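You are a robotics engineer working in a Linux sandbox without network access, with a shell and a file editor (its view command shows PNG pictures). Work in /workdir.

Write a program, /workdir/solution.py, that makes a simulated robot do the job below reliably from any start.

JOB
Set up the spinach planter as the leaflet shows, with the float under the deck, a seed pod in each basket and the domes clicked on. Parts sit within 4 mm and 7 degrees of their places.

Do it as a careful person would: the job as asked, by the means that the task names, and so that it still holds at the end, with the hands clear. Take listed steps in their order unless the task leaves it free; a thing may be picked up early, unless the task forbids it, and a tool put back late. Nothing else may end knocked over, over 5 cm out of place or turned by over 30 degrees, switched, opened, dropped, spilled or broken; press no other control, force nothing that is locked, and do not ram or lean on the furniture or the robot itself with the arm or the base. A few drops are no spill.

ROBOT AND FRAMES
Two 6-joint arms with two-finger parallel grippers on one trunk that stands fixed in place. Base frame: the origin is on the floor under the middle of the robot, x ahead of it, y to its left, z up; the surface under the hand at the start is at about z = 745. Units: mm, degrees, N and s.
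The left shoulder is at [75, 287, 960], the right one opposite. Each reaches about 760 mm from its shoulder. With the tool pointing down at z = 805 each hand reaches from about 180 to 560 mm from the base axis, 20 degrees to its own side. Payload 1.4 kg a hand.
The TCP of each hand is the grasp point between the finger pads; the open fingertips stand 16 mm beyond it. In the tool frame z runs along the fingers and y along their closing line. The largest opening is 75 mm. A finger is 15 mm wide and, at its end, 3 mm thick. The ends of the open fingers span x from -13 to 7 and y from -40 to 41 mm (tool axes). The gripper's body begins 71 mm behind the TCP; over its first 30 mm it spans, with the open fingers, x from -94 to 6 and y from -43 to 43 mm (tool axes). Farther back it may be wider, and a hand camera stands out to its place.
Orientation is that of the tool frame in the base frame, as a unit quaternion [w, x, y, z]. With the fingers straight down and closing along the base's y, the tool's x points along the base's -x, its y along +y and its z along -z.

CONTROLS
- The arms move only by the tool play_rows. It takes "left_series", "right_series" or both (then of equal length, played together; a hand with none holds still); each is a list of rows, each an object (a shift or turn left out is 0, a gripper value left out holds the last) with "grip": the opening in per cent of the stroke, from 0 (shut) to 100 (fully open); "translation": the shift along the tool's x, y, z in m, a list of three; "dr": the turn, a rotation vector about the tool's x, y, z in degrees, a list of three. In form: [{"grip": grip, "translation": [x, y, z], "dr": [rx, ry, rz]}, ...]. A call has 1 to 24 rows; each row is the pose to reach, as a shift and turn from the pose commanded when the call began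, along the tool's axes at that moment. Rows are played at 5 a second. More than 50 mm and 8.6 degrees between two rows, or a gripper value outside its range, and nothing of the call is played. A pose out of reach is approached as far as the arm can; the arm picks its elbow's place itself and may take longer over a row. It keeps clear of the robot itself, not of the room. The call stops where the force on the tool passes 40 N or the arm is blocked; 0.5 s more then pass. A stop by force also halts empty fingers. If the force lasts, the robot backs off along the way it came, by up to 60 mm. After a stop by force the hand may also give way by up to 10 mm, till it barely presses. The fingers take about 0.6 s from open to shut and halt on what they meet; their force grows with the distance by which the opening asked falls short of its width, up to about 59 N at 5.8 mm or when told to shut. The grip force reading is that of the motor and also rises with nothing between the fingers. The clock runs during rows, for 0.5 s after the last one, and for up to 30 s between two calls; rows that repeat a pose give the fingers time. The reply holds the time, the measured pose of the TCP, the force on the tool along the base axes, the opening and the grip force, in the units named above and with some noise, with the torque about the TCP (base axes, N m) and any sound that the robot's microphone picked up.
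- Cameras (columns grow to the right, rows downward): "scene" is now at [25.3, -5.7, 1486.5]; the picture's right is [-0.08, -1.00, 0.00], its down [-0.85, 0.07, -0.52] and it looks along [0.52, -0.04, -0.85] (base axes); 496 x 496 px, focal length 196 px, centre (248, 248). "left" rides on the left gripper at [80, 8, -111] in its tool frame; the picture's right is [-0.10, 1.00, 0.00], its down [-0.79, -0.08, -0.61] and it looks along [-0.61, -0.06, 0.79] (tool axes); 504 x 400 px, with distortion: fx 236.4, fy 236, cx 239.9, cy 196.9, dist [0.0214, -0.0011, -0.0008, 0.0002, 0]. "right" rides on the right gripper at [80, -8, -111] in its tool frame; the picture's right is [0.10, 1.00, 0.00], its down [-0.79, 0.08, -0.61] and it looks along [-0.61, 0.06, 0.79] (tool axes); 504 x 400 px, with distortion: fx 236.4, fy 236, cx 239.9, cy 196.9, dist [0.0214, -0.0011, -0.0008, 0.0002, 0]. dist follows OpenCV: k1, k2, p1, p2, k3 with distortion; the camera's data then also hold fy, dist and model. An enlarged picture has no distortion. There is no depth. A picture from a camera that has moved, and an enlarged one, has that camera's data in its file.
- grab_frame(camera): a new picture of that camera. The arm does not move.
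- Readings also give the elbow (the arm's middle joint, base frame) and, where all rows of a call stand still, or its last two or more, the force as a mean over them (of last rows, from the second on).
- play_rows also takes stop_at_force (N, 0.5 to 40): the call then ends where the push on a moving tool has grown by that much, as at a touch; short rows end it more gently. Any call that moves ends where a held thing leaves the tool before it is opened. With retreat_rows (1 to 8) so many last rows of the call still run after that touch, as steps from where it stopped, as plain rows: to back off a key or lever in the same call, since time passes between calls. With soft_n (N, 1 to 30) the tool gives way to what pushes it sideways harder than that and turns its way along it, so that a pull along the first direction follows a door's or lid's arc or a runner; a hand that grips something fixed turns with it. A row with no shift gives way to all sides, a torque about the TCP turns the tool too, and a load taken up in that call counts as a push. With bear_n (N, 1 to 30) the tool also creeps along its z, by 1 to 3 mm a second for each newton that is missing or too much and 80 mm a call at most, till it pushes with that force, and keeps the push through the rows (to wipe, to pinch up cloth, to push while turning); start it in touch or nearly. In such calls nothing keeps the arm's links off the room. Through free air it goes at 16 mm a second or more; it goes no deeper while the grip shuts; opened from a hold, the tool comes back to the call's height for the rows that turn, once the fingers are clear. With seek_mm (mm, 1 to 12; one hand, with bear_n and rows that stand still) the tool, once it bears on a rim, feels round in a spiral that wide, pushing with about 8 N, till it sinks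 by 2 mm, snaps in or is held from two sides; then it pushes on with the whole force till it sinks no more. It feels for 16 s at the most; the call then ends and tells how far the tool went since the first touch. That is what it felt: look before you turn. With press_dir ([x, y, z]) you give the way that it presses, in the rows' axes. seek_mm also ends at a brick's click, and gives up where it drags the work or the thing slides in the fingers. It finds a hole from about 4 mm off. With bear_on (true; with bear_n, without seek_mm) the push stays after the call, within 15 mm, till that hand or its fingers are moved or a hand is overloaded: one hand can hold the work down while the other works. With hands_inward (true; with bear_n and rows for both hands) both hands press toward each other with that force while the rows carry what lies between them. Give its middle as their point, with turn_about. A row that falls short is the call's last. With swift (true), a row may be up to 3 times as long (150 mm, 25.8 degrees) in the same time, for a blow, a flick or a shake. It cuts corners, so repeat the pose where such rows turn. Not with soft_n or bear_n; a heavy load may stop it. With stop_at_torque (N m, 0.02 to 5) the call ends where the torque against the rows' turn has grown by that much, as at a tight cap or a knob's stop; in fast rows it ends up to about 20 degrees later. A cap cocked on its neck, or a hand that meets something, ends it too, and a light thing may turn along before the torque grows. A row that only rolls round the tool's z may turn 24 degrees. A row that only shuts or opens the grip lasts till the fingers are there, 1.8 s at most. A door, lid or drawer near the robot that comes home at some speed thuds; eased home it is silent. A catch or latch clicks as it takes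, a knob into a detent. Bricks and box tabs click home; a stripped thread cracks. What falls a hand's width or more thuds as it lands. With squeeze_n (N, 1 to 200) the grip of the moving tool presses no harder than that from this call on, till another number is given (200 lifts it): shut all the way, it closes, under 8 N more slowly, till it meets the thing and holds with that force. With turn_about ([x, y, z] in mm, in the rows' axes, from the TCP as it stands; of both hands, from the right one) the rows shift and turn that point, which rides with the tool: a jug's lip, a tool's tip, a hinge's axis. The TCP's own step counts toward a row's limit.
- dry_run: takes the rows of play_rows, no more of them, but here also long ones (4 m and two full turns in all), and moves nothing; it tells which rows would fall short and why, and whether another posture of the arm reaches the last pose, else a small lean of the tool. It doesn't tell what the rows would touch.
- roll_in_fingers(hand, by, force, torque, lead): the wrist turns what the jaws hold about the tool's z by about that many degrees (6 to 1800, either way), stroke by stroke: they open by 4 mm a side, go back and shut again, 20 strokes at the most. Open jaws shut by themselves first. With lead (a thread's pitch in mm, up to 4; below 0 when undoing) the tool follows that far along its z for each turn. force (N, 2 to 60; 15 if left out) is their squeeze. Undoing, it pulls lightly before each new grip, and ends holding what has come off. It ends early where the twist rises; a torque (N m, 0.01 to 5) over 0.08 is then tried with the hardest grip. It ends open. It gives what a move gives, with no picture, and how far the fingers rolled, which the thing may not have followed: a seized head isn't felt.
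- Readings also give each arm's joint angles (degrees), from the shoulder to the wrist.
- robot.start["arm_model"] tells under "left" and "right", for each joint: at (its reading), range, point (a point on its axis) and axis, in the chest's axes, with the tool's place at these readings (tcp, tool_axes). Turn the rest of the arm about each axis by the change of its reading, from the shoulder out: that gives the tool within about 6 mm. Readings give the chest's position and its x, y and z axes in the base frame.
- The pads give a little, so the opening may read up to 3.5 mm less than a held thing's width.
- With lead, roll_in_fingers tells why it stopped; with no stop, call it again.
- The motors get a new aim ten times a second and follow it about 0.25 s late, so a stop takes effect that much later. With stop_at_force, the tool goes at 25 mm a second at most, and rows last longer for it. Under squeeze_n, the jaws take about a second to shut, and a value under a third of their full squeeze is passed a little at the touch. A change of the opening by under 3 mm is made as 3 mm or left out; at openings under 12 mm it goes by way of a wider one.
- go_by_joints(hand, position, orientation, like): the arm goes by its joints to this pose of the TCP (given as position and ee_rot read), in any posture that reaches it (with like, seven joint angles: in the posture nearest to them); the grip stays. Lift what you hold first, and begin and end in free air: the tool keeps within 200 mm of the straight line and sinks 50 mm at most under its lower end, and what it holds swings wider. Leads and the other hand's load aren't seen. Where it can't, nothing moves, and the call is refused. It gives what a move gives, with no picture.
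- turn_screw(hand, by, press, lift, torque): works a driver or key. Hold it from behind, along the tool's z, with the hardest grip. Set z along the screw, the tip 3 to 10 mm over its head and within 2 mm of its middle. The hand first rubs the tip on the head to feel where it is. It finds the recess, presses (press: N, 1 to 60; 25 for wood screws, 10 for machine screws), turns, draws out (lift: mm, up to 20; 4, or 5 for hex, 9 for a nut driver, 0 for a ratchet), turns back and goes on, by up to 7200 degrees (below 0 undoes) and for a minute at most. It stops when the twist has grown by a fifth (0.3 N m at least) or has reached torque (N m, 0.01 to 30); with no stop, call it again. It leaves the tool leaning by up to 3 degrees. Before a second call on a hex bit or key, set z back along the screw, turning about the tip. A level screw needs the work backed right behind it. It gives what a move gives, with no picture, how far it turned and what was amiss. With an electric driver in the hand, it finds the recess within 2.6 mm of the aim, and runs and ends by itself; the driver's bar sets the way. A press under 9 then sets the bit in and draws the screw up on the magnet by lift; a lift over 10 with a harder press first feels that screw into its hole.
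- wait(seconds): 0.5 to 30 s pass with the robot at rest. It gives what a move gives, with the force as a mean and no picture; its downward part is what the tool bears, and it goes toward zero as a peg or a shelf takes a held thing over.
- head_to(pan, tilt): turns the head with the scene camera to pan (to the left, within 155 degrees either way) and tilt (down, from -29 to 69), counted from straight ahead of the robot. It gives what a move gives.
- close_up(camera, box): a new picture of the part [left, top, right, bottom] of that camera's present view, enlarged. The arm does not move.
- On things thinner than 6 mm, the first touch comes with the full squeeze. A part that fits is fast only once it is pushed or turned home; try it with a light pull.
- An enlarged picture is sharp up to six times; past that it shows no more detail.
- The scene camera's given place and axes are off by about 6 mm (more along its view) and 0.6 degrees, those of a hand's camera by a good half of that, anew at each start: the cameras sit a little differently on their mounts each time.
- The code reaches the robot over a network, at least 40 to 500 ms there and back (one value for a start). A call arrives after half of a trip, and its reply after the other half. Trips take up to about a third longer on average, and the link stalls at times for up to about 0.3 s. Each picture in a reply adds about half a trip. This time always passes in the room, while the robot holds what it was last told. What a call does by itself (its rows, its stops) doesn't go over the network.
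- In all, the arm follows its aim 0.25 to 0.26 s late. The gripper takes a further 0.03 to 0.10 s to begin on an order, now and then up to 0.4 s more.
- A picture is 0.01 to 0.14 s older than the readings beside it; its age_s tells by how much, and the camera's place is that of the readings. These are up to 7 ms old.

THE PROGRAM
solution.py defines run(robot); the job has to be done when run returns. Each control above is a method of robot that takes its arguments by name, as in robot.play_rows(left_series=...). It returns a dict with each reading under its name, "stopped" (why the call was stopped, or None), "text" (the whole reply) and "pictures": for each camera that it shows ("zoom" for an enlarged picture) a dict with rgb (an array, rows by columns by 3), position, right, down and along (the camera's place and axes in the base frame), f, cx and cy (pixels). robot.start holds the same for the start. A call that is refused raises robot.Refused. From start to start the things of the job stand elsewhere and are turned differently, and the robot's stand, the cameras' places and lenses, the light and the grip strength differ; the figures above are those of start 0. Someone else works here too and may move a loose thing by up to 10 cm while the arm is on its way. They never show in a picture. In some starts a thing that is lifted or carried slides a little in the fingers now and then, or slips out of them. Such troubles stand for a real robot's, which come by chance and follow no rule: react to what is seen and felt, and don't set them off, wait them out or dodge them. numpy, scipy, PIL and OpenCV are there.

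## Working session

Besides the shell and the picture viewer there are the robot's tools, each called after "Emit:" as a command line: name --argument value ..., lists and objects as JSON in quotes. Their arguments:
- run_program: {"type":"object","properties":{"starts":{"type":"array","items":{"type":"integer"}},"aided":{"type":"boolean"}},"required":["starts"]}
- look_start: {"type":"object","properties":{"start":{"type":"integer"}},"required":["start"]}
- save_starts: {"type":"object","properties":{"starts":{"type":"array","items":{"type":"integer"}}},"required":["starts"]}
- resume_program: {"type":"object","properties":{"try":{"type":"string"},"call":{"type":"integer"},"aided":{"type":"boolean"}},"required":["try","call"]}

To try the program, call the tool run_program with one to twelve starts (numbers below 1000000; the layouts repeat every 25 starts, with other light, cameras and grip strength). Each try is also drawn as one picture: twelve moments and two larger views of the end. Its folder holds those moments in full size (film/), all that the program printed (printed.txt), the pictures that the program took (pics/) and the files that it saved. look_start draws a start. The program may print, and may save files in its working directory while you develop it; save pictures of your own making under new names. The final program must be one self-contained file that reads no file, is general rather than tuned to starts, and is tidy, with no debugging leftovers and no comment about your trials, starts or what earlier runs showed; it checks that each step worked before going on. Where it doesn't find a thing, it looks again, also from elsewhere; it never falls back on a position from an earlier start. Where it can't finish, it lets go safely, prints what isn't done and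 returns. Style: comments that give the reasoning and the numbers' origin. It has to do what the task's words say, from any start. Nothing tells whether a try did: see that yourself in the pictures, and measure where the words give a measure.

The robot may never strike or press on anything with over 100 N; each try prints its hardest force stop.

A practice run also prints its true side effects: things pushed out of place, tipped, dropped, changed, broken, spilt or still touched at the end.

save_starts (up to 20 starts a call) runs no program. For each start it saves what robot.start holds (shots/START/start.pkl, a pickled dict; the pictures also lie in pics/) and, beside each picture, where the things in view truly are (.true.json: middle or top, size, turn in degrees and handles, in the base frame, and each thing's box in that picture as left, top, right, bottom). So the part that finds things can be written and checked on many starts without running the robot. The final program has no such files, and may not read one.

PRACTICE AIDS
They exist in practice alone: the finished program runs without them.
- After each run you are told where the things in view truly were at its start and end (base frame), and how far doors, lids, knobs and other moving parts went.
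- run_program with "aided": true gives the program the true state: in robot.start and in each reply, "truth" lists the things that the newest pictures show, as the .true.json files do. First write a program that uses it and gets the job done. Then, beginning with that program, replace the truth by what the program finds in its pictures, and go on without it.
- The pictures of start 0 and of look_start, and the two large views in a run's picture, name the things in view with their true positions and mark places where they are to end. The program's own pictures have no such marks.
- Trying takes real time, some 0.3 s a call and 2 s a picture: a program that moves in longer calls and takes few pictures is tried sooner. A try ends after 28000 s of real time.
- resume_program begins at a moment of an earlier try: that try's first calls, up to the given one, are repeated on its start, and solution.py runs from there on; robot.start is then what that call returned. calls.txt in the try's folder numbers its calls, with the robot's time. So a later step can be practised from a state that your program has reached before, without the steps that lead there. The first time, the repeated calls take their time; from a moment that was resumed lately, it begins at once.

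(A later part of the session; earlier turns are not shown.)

View /workdir/pics/a.png

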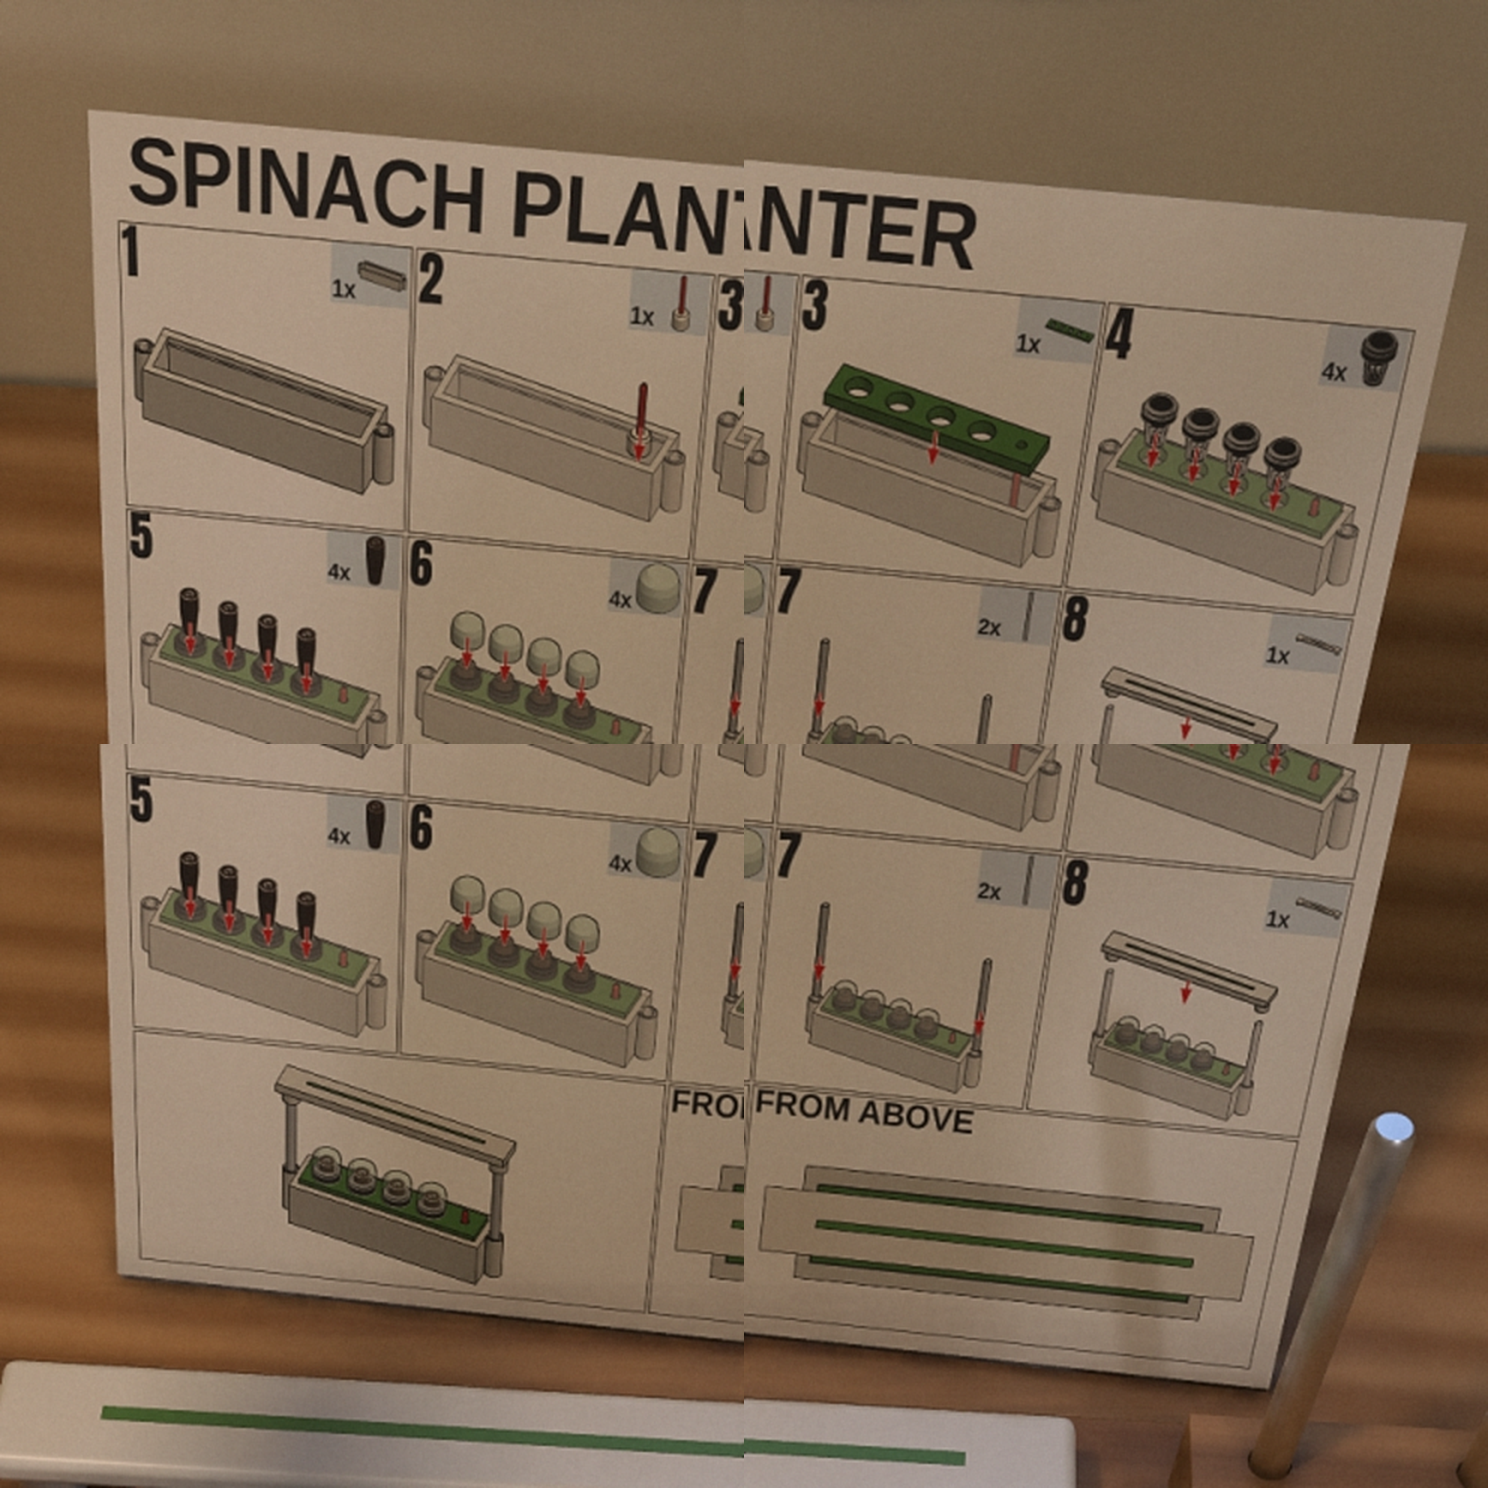

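View /workdir/pics/b.png

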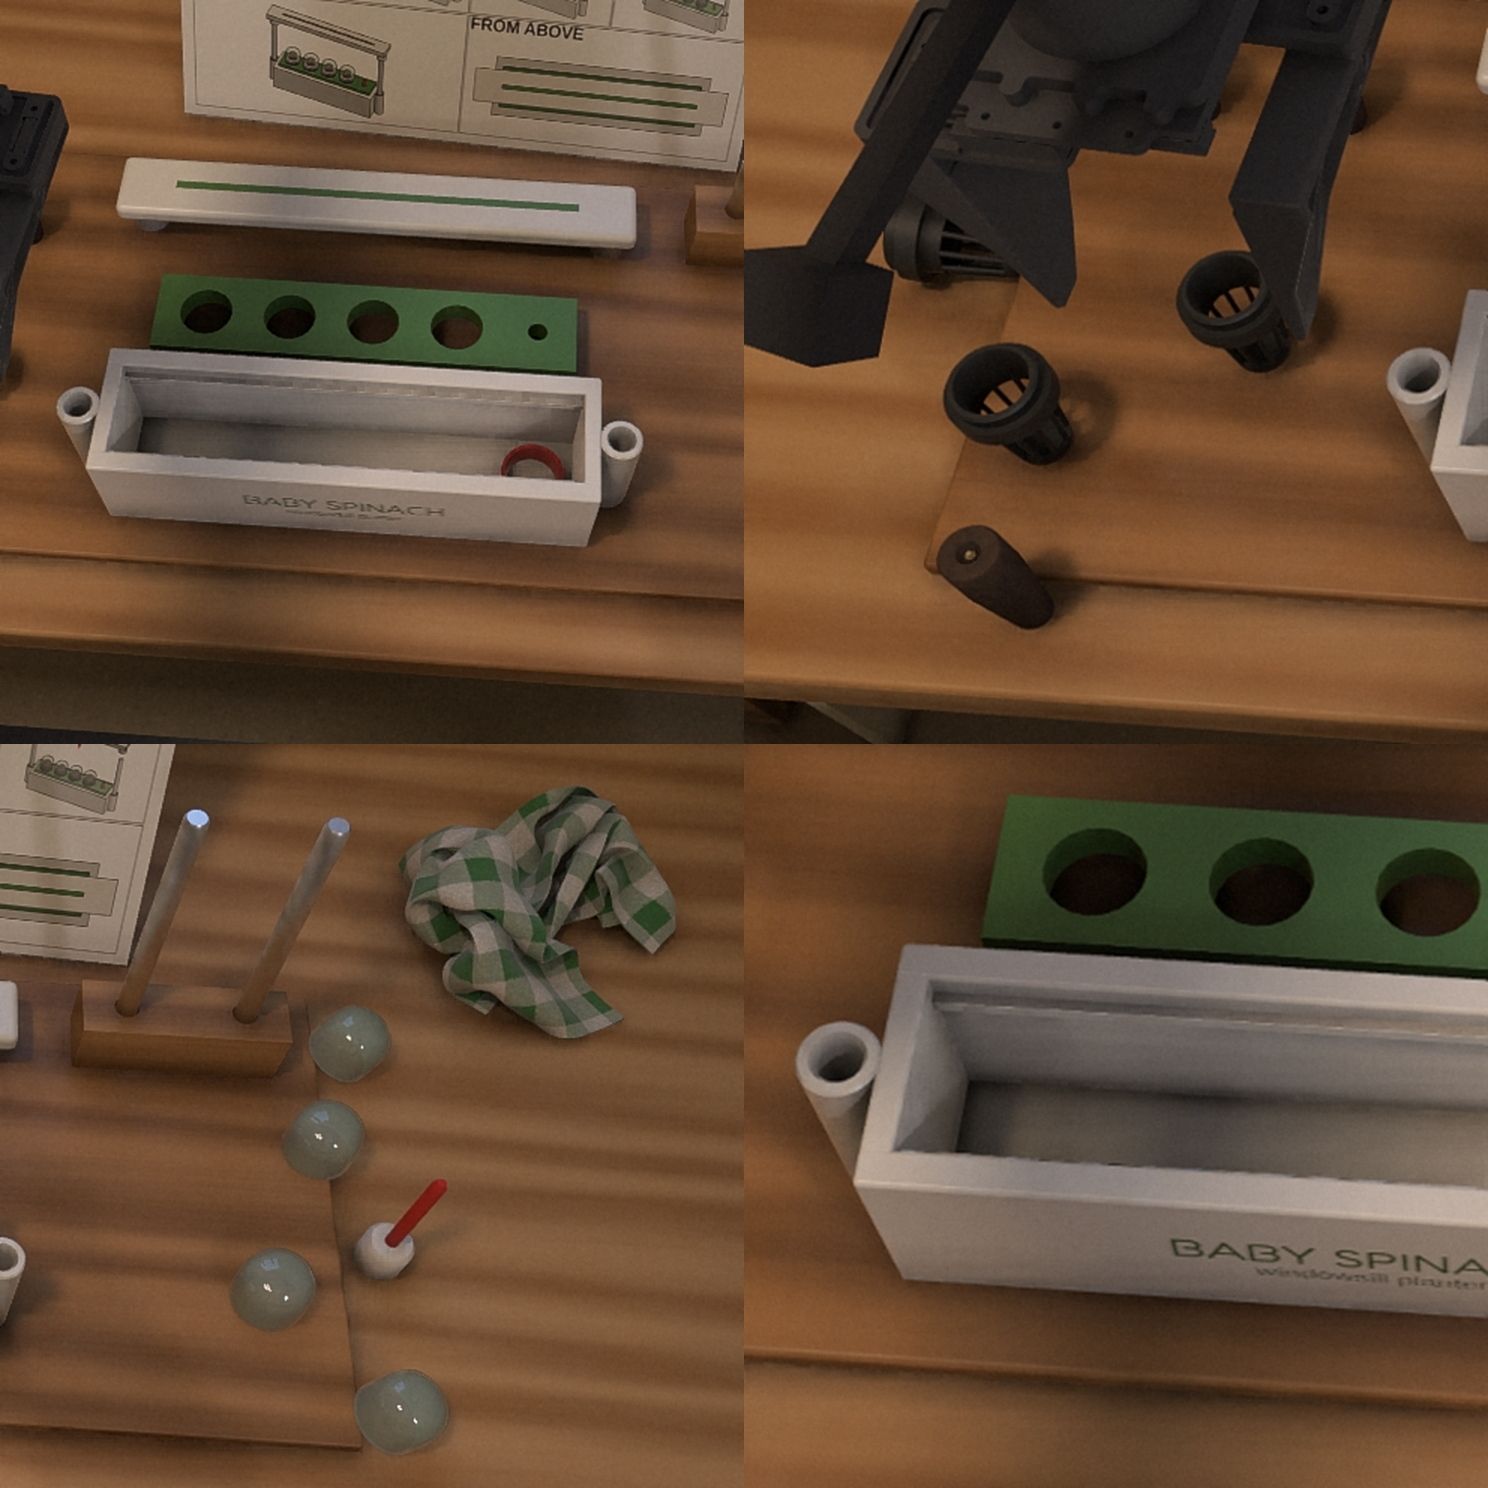

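View /workdir/pics/c.png

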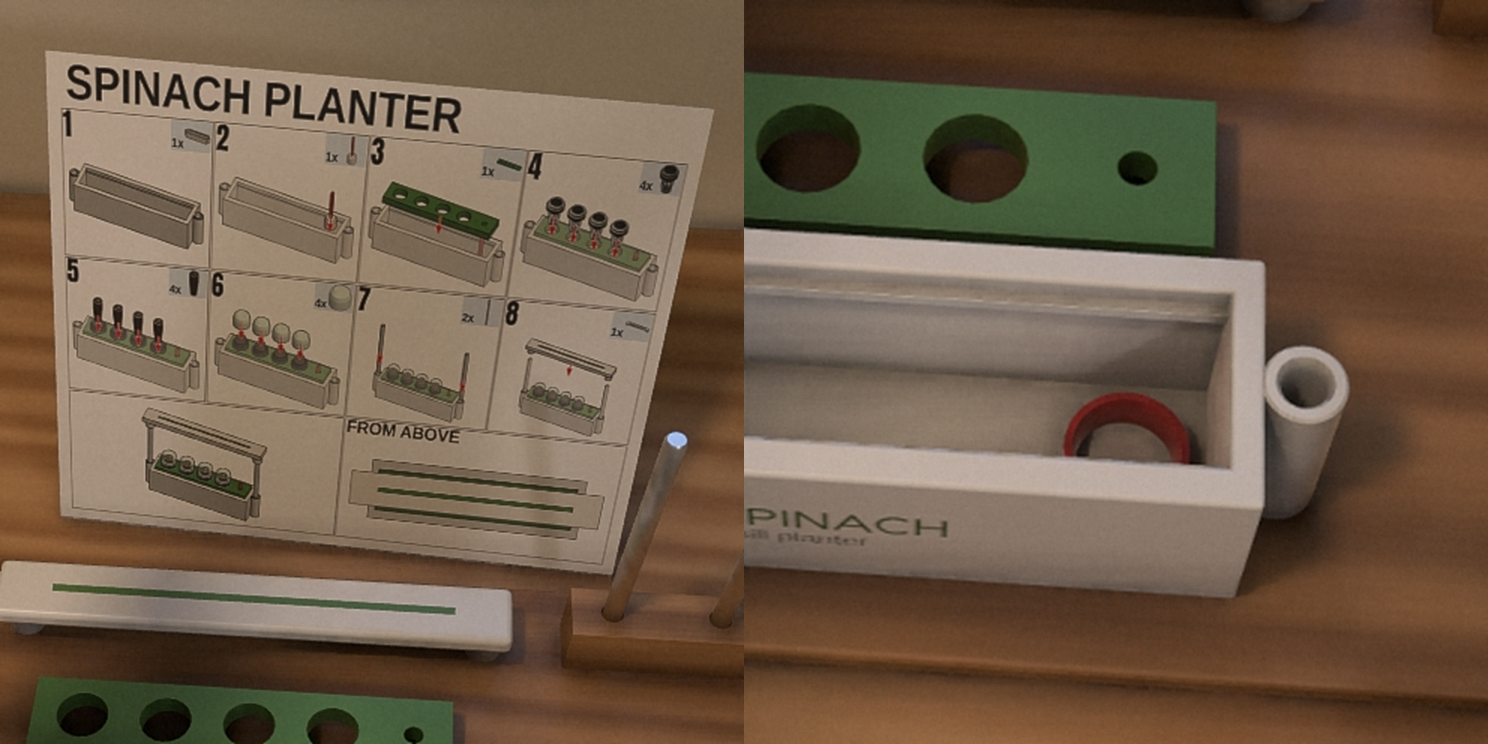

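```bash
cd /workdir; python3 - <<'E'
import json,glob,pickle
from PIL import Image
W=Image.new('RGB',(1500,1280))
for s in range(13):
    T={}
    for c in ['scene','left','right']:
        for t in json.load(open(f'/workdir/shots/{s}/pics/000_{c}.true.json'))['things']:
            T[(t['name'],tuple(t['centre']))]=t
    d=pickle.load(open(f'shots/{s}/start.pkl','rb'))
    print('START',s,d['left_position'],d['right_position'],d['chest position'],d['head pan, tilt'],d['pictures']['scene']['f'],d['pictures']['left']['f'],d['pictures']['left']['dist'])
    for k in sorted(T):
        t=T[k]
        if t['tilt'] or t['name'] in('planter deck','planter tank','grow light bar'): print('  ',t['name'],t['centre'],t['yaw'],t['tilt'],t['size'] if t['name'].startswith('pl') else '')
    if s>0:
        im=Image.fromarray(d['pictures']['scene']['rgb']).crop((70,100,420,324)).resize((500,320),Image.LANCZOS)
        W.paste(im,(500*((s-1)%3),320*((s-1)//3)))
W.save('pics/a.png')
E
pip list 2>/dev/null | head -40; which gcc g++ cc
```

```text
START 0 [260.9, 76.8, 1000.6] [294.8, -153.5, 1000.0] [0.0, 0.1, 960.0] [-4.6, 58.4] 196.4 236.4 [ 0.0214 -0.0011 -0.0008  0.0002  0.    ]
   grow light bar [580.0, -3.0, 776.0] 89.0 0 
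   planter deck [466.0, -30.0, 775.0] -90.0 0 [282.0, 57.0, 16.0]
START 1 [302.3, 255.4, 999.3] [295.2, -414.3, 1019.2] [0.2, 0.1, 959.8] [3.9, 63.0] 201.9 236.4 [ 0.0214 -0.0011 -0.0008  0.0002  0.    ]
   grow dome [317.0, -331.0, 768.0] 14.0 18 
   grow dome [574.0, -332.0, 768.0] 127.0 17 
   grow light bar [561.0, 70.0, 776.0] -90.0 0 
   net basket [454.0, 477.0, 762.0] -42.0 76 
   net basket [529.0, 491.0, 763.0] -179.0 75 
   planter deck [466.0, 70.0, 775.0] -90.0 0 [282.0, 57.0, 16.0]
   planter tank [366.0, 70.0, 792.0] -90.0 0 [354.0, 84.0, 70.0]
START 2 [272.7, 31.5, 1001.1] [307.7, -246.5, 999.9] [-0.2, 0.0, 960.1] [-18.3, 61.5] 224.5 236.4 [ 0.0214 -0.0011 -0.0008  0.0002  0.    ]
   grow dome [279.0, -581.0, 762.0] 14.0 180 
   grow light bar [505.0, -74.0, 776.0] -90.0 0 
   planter deck [416.0, -130.0, 775.0] -90.0 0 [282.0, 57.0, 16.0]
   spinach seed pod [602.0, 148.0, 757.0] -116.0 84 
START 3 [294.0, 155.2, 1000.2] [288.0, -426.2, 996.4] [0.1, -0.2, 959.9] [6.6, 46.3] 215.5 236.4 [ 0.0214 -0.0011 -0.0008  0.0002  0.    ]
   grow dome [579.0, -381.0, 762.0] 13.0 180 
   grow light bar [611.0, 70.0, 776.0] -90.0 0 
   planter deck [516.0, 70.0, 775.0] -90.0 0 [282.0, 57.0, 16.0]
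START 4 [269.7, 31.6, 1002.2] [314.6, -237.6, 999.9] [0.0, 0.0, 960.1] [-16.1, 61.1] 252.7 236.4 [ 0.0214 -0.0011 -0.0008  0.0002  0.    ]
   grow dome [247.0, -502.0, 770.0] 140.0 25 
   grow dome [416.0, -532.0, 768.0] 157.0 18 
   grow light bar [511.0, -130.0, 776.0] -90.0 0 
   net basket [401.0, 279.0, 763.0] 6.0 75 
   planter deck [416.0, -130.0, 775.0] -90.0 0 [282.0, 57.0, 16.0]
START 5 [272.4, 448.7, 997.7] [252.4, -474.9, 998.8] [-0.1, -0.1, 960.0] [-7.4, 64.3] 206.4 236.4 [ 0.0214 -0.0011 -0.0008  0.0002  0.    ]
   grow dome [387.0, -485.0, 768.0] -176.0 16 
   grow light bar [611.0, -80.0, 776.0] -90.0 0 
   net basket [565.0, 376.0, 773.0] 4.0 180 
   planter deck [516.0, -80.0, 775.0] -90.0 0 [282.0, 57.0, 16.0]
   spinach seed pod [474.0, 335.0, 757.0] -171.0 84 
START 6 [297.4, 256.7, 999.6] [270.5, -29.5, 1001.1] [-0.0, -0.3, 960.0] [9.9, 61.0] 201.8 236.4 [ 0.0214 -0.0011 -0.0008  0.0002  0.    ]
   grow dome [295.0, -323.0, 768.0] -108.0 18 
   grow dome [537.0, -331.0, 768.0] 67.0 18 
   grow light bar [561.0, 70.0, 776.0] -90.0 0 
   net basket [648.0, 366.0, 762.0] 78.0 76 
   planter deck [466.0, 70.0, 775.0] -90.0 0 [282.0, 57.0, 16.0]
START 7 [280.0, 180.4, 999.7] [265.3, -67.7, 1000.0] [0.1, 0.1, 960.1] [6.7, 56.6] 217.2 236.4 [ 0.0214 -0.0011 -0.0008  0.0002  0.    ]
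   grow dome [348.0, -330.0, 768.0] -77.0 17 
   grow dome [432.0, -382.0, 762.0] -83.0 180 
   grow light bar [611.0, 70.0, 776.0] -90.0 0 
   planter deck [516.0, 70.0, 775.0] -90.0 0 [282.0, 57.0, 16.0]
START 8 [310.4, 124.6, 1000.1] [270.9, -448.3, 997.9] [0.1, 0.2, 960.1] [-2.5, 57.8] 205.2 236.4 [ 0.0214 -0.0011 -0.0008  0.0002  0.    ]
   grow dome [346.0, -424.0, 768.0] 11.0 18 
   grow light bar [611.0, -30.0, 776.0] -90.0 0 
   planter deck [516.0, -30.0, 775.0] -90.0 0 [282.0, 57.0, 16.0]
   spinach seed pod [558.0, 388.0, 757.0] -179.0 84 
START 9 [272.8, 451.4, 997.7] [312.5, -119.8, 1001.0] [0.2, 0.3, 960.2] [-9.8, 59.6] 189.2 236.4 [ 0.0214 -0.0011 -0.0008  0.0002  0.    ]
   grow light bar [611.0, -80.0, 776.0] -90.0 0 
   planter deck [516.0, -80.0, 775.0] -90.0 0 [282.0, 57.0, 16.0]
   water float [464.0, -547.0, 756.0] -110.0 99 
START 10 [232.0, 498.9, 998.7] [287.2, -423.6, 996.6] [-0.1, -0.1, 959.9] [-0.7, 63.0] 233.7 236.4 [ 0.0214 -0.0011 -0.0008  0.0002  0.    ]
   grow light bar [561.0, 20.0, 776.0] -90.0 0 
   planter deck [466.0, 20.0, 775.0] -90.0 0 [282.0, 57.0, 16.0]
START 11 [273.6, 12.2, 1001.5] [335.8, -285.6, 1000.3] [0.2, -0.1, 960.1] [-14.0, 61.0] 219.2 236.4 [ 0.0214 -0.0011 -0.0008  0.0002  0.    ]
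   grow light bar [511.0, -130.0, 776.0] -90.0 0 
   net basket [284.0, 285.0, 763.0] 6.0 75 
   planter deck [416.0, -130.0, 775.0] -90.0 0 [282.0, 57.0, 16.0]
   water float [280.0, -606.0, 756.0] 174.0 99 
START 12 [270.0, 450.6, 998.1] [304.8, -132.7, 1000.4] [0.2, -0.1, 960.0] [-12.0, 63.9] 198.1 236.4 [ 0.0214 -0.0011 -0.0008  0.0002  0.    ]
   grow dome [299.0, -478.0, 769.0] 61.0 20 
   grow light bar [511.0, -80.0, 776.0] -90.0 0 
   planter deck [416.0, -80.0, 775.0] -90.0 0 [282.0, 57.0, 16.0]
   spinach seed pod [599.0, 167.0, 757.0] 93.0 84 
   spinach seed pod [604.0, 318.0, 757.0] 87.0 84 which: no gcc in (/usr/local/sbin:/usr/local/bin:/usr/sbin:/usr/bin:/sbin:/bin)
which: no g++ in (/usr/local/sbin:/usr/local/bin:/usr/sbin:/usr/bin:/sbin:/bin)
which: no cc in (/usr/local/sbin:/usr/local/bin:/usr/sbin:/usr/bin:/sbin:/bin)
```

View /workdir/pics/a.png

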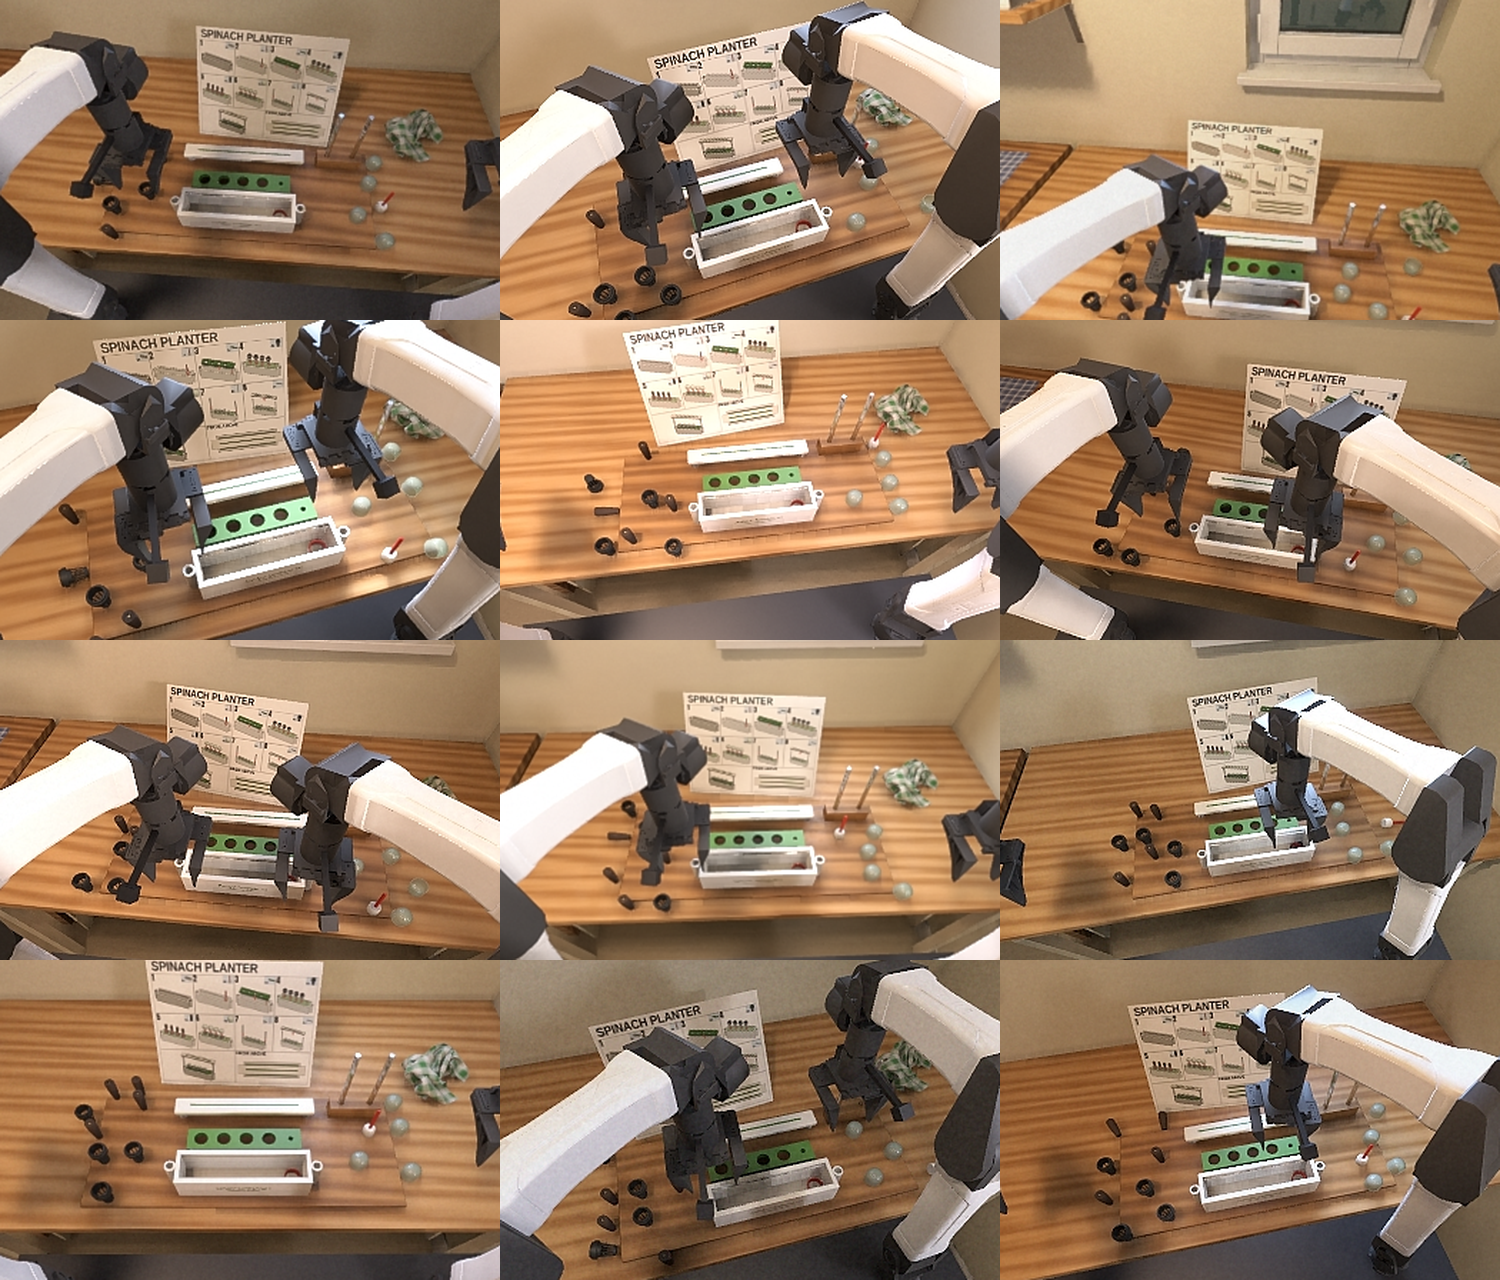

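```bash
cd /workdir; cat > solution.py <<'E'
import numpy as np, time, pickle
from scipy.spatial.transform import Rotation as Ro
def pose(r,h):
    q=r[h+'_ee_rot']; return np.array(r[h+'_position']),Ro.from_quat([q[1],q[2],q[3],q[0]]).as_matrix()
def quat(R):
    q=Ro.from_matrix(R).as_quat(); return [float(q[3]),float(q[0]),float(q[1]),float(q[2])]
D=np.diag([-1.,1,-1])
def Rz(a): return Ro.from_euler('z',a,degrees=True).as_matrix()
def run(robot):
    def show(tag,r,t0,h='right'):
        p,R=pose(r,h)
        print(tag,'clk',r['clock'],'real %.1f'%(time.time()-t0),p,np.round(Ro.from_matrix(R@D.T).as_rotvec(degrees=True),2),r[h+'_force'],r[h+'_joint angles'],r['stopped'],list(r.get('pictures',{})))
    t=time.time()
    r=robot.go_by_joints(hand='left',position=[150,640,1000],orientation=quat(Rz(75)@D)); show('gbj',r,t,'left'); print(r['text']); print([k for k in r])
    t=time.time()
    r=robot.go_by_joints(hand='right',position=[400,-200,1000],orientation=quat(D)); show('gbj',r,t)
    t=time.time()
    r=robot.play_rows(right_series=[{'translation':[0,0,0.0]}]); show('zero',r,t); print(r['text']); print([k for k in r])
    for k in range(3):
        t=time.time(); r=robot.play_rows(right_series=[{'translation':[0,0.001,0.0]}]); show('y+1',r,t)
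    for k in range(5):
        t=time.time(); r=robot.play_rows(right_series=[{'translation':[0,-0.001,0.0]}]); show('y-1',r,t)
    for k in range(4):
        t=time.time(); r=robot.play_rows(right_series=[{'translation':[0,0,0.002]}]); show('z+2',r,t)
    for k in range(4):
        t=time.time(); r=robot.play_rows(right_series=[{'translation':[0,0,-0.002]}]); show('z-2',r,t)
    for k in range(4):
        t=time.time(); r=robot.play_rows(right_series=[{'translation':[0.002,0,0]}]); show('x+2',r,t)
    for k in range(4):
        t=time.time(); r=robot.play_rows(right_series=[{'translation':[-0.002,0,0]}]); show('x-2',r,t)
    t=time.time(); r=robot.play_rows(right_series=[{'translation':[0,0.02*i,0]} for i in range(1,6)]); show('y+100',r,t)
    t=time.time(); r=robot.wait(seconds=1); show('wait',r,t)
    t=time.time(); r=robot.play_rows(right_series=[{'translation':[0,-0.02*i,0]} for i in range(1,6)]); show('y-100',r,t)
    t=time.time(); r=robot.wait(seconds=1); show('wait',r,t)
    t=time.time(); r=robot.dry_run(right_series=[{'translation':[-0.1*i,0,0]} for i in range(1,6)]); print(r)
    t=time.time(); r=robot.grab_frame(camera='right'); print(time.time()-t,r['text'],[k for k in r])
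    t=time.time(); r=robot.close_up(camera='right',box=[100,50,400,200]); print(time.time()-t,r['text'],{k:(v if k!='rgb' else v.shape) for k,v in r['pictures']['zoom'].items()})
    t=time.time(); r=robot.head_to(pan=0,tilt=60); print(time.time()-t,r['text'][-300:],[k for k in r],list(r['pictures']))
    t=time.time(); r=robot.play_rows(right_series=[{'grip':30}]); show('grip',r,t); print(r['right_gripper_width'])
    t=time.time(); r=robot.play_rows(right_series=[{'grip':0}]); show('grip',r,t); print(r['right_gripper_width'])
    t=time.time(); r=robot.close_up(camera='scene',box=[240,160,360,280]); print(time.time()-t)
    print(dir(robot))
E
```

```text
(no output)
```

Emit:
run_program --starts '[1]' --aided true

```text
start 1: the program ran to its end; ended at 45 s after 38 calls; force stops 0; side effects: none; picture: runs/004_start1/film.png
truly, at the start (base frame, mm): water float middle [424.0, -336.0, 792.0], turned 156.0 degrees; planter deck middle [466.0, 70.0, 775.0], turned -90.0 degrees; net basket middle [529.0, 491.0, 763.0], turned -179.0 degrees; spinach seed pod middle [284.0, 402.0, 776.0], turned -180.0 degrees; net basket middle [358.0, 413.0, 784.0], turned -20.0 degrees; net basket middle [410.0, 329.0, 784.0], turned -102.0 degrees; spinach seed pod middle [537.0, 317.0, 788.0], turned -172.0 degrees; net basket middle [454.0, 477.0, 762.0], turned -42.0 degrees; lamp post middle [566.0, -178.0, 857.0], turned -90.0 degrees; lamp post middle [566.0, -252.0, 857.0], turned -90.0 degrees; grow light bar middle [561.0, 70.0, 776.0], turned -90.0 degrees; grow dome middle [574.0, -332.0, 768.0], turned 127.0 degrees; grow dome middle [317.0, -331.0, 768.0], turned 14.0 degrees; grow dome middle [387.0, -262.0, 774.0], turned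 177.0 degrees; grow dome middle [494.0, -303.0, 774.0], turned -137.0 degrees; planter tank middle [366.0, 70.0, 792.0], turned -90.0 degrees
truly, at the end (base frame, mm): water float middle [424.0, -336.0, 792.0], turned 156.0 degrees; planter deck middle [466.0, 70.0, 775.0], turned -90.0 degrees; net basket middle [529.0, 491.0, 763.0], turned -179.0 degrees; spinach seed pod middle [284.0, 402.0, 776.0], turned -180.0 degrees; net basket middle [358.0, 413.0, 784.0], turned -20.0 degrees; spinach seed pod middle [538.0, 388.0, 788.0], turned -124.0 degrees; net basket middle [410.0, 329.0, 784.0], turned -102.0 degrees; spinach seed pod middle [537.0, 317.0, 788.0], turned -172.0 degrees; net basket middle [454.0, 477.0, 762.0], turned -42.0 degrees; spinach seed pod middle [608.0, 425.0, 788.0], turned 85.0 degrees; lamp post middle [566.0, -178.0, 857.0], turned -90.0 degrees; lamp post middle [566.0, -252.0, 857.0], turned -90.0 degrees; grow light bar middle [561.0, 70.0, 776.0], turned -90.0 degrees; grow dome middle [574.0, -332.0, 768.0], turned 127.0 degrees; grow dome middle [317.0, -331.0, 768.0], turned 14.0 degrees; grow dome middle [387.0, -262.0, 774.0], turned 177.0 degrees
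, 'yaw': 127.0, 'tilt': 17, 'foot_top_z': [742.0, 793.0]}, {'name': 'grow dome', 'centre': [317.0, -331.0, 768.0], 'size': [45.0, 45.0, 34.0], 'yaw': 14.0, 'tilt': 18, 'foot_top_z': [743.0, 793.0]}, {'name': 'grow dome', 'centre': [387.0, -262.0, 774.0], 'size': [45.0, 45.0, 34.0], 'yaw': 177.0, 'tilt': 0, 'foot_top_z': [757.0, 791.0]}, {'name': 'grow dome', 'centre': [494.0, -303.0, 774.0], 'size': [45.0, 45.0, 34.0], 'yaw': -137.0, 'tilt': 0, 'foot_top_z': [757.0, 791.0]}, {'name': 'planter tank', 'centre': [366.0, 70.0, 792.0], 'size': [354.0, 84.0, 70.0], 'yaw': -90.0, 'tilt': 0, 'foot_top_z': [757.0, 827.0]}], 'pictures': {}}
0.8173754215240479 taken ['stopped', 'text', 'taken', 'truth', 'pictures']
1.1404478549957275 1.69 times; it has an f, cx and cy of its own {'position': array([ 319.7, -278.8, 1105.9]), 'right': array([-0.0965,  0.9953, -0.0026]), 'down': array([0.7895, 0.0782, 0.6087]), 'along': array([ 0.6061,  0.0567, -0.7934]), 'f': 400.4, 'cx': 235.3, 'cy': 318.4, 'age_s': 0.036, 'rgb': (396, 504, 3)}
1.5504825115203857 torque: [0.0, 0.01, -0.03]
right_gripper_width: 75.0
right_gripper_force: 0.0
right_joint angles: [4.4, 26.4, 0.0, 68.6, 85.3, 90.2, 4.4]
right_elbow: [197.0, -289.0, 1196.0]
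chest position: [0.2, 0.1, 959.8]
chest axes: [[1.0, 0.0, 0.0], [0.0, 1.0, 0.0], [0.0, 0.0, 1.0]]
head pan, tilt: [0.1, 60.0] ['stopped', 'text', 'clock', 'left_position', 'left_ee_rot', 'left_force', 'left_wrist_torque', 'left_gripper_width', 'left_gripper_force', 'left_joint angles', 'left_elbow', 'right_position', 'right_ee_rot', 'right_force', 'right_wrist_torque', 'right_gripper_width', 'right_gripper_force', 'right_joint angles', 'right_elbow', 'chest position', 'chest axes', 'head pan, tilt', 'truth', 'pictures'] []
grip clk 43.1 real 1.2 [ 399.9 -271.5  994.2] [-0.11  0.23  0.  ] [3.4, 0.7, 0.8] [4.3, 26.4, 0.0, 68.8, 85.2, 90.0, 4.3] None []
22.7
grip clk 44.4 real 1.3 [ 399.9 -271.4  994.3] [-0.11  0.46  0.  ] [1.0, 1.0, 0.1] [4.3, 26.4, 0.0, 68.7, 85.2, 90.1, 4.3] None []
0.0
0.8786537647247314
['Refused', '__class__', '__delattr__', '__dict__', '__dir__', '__doc__', '__eq__', '__firstlineno__', '__format__', '__ge__', '__getattr__', '__getattribute__', '__getstate__', '__gt__', '__hash__', '__init__', '__init_subclass__', '__le__', '__lt__', '__module__', '__ne__', '__new__', '__reduce__', '__reduce_ex__', '__repr__', '__setattr__', '__sizeof__', '__static_attributes__', '__str__', '__subclasshook__', '__weakref__', '_answer', '_n', 'start']
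```

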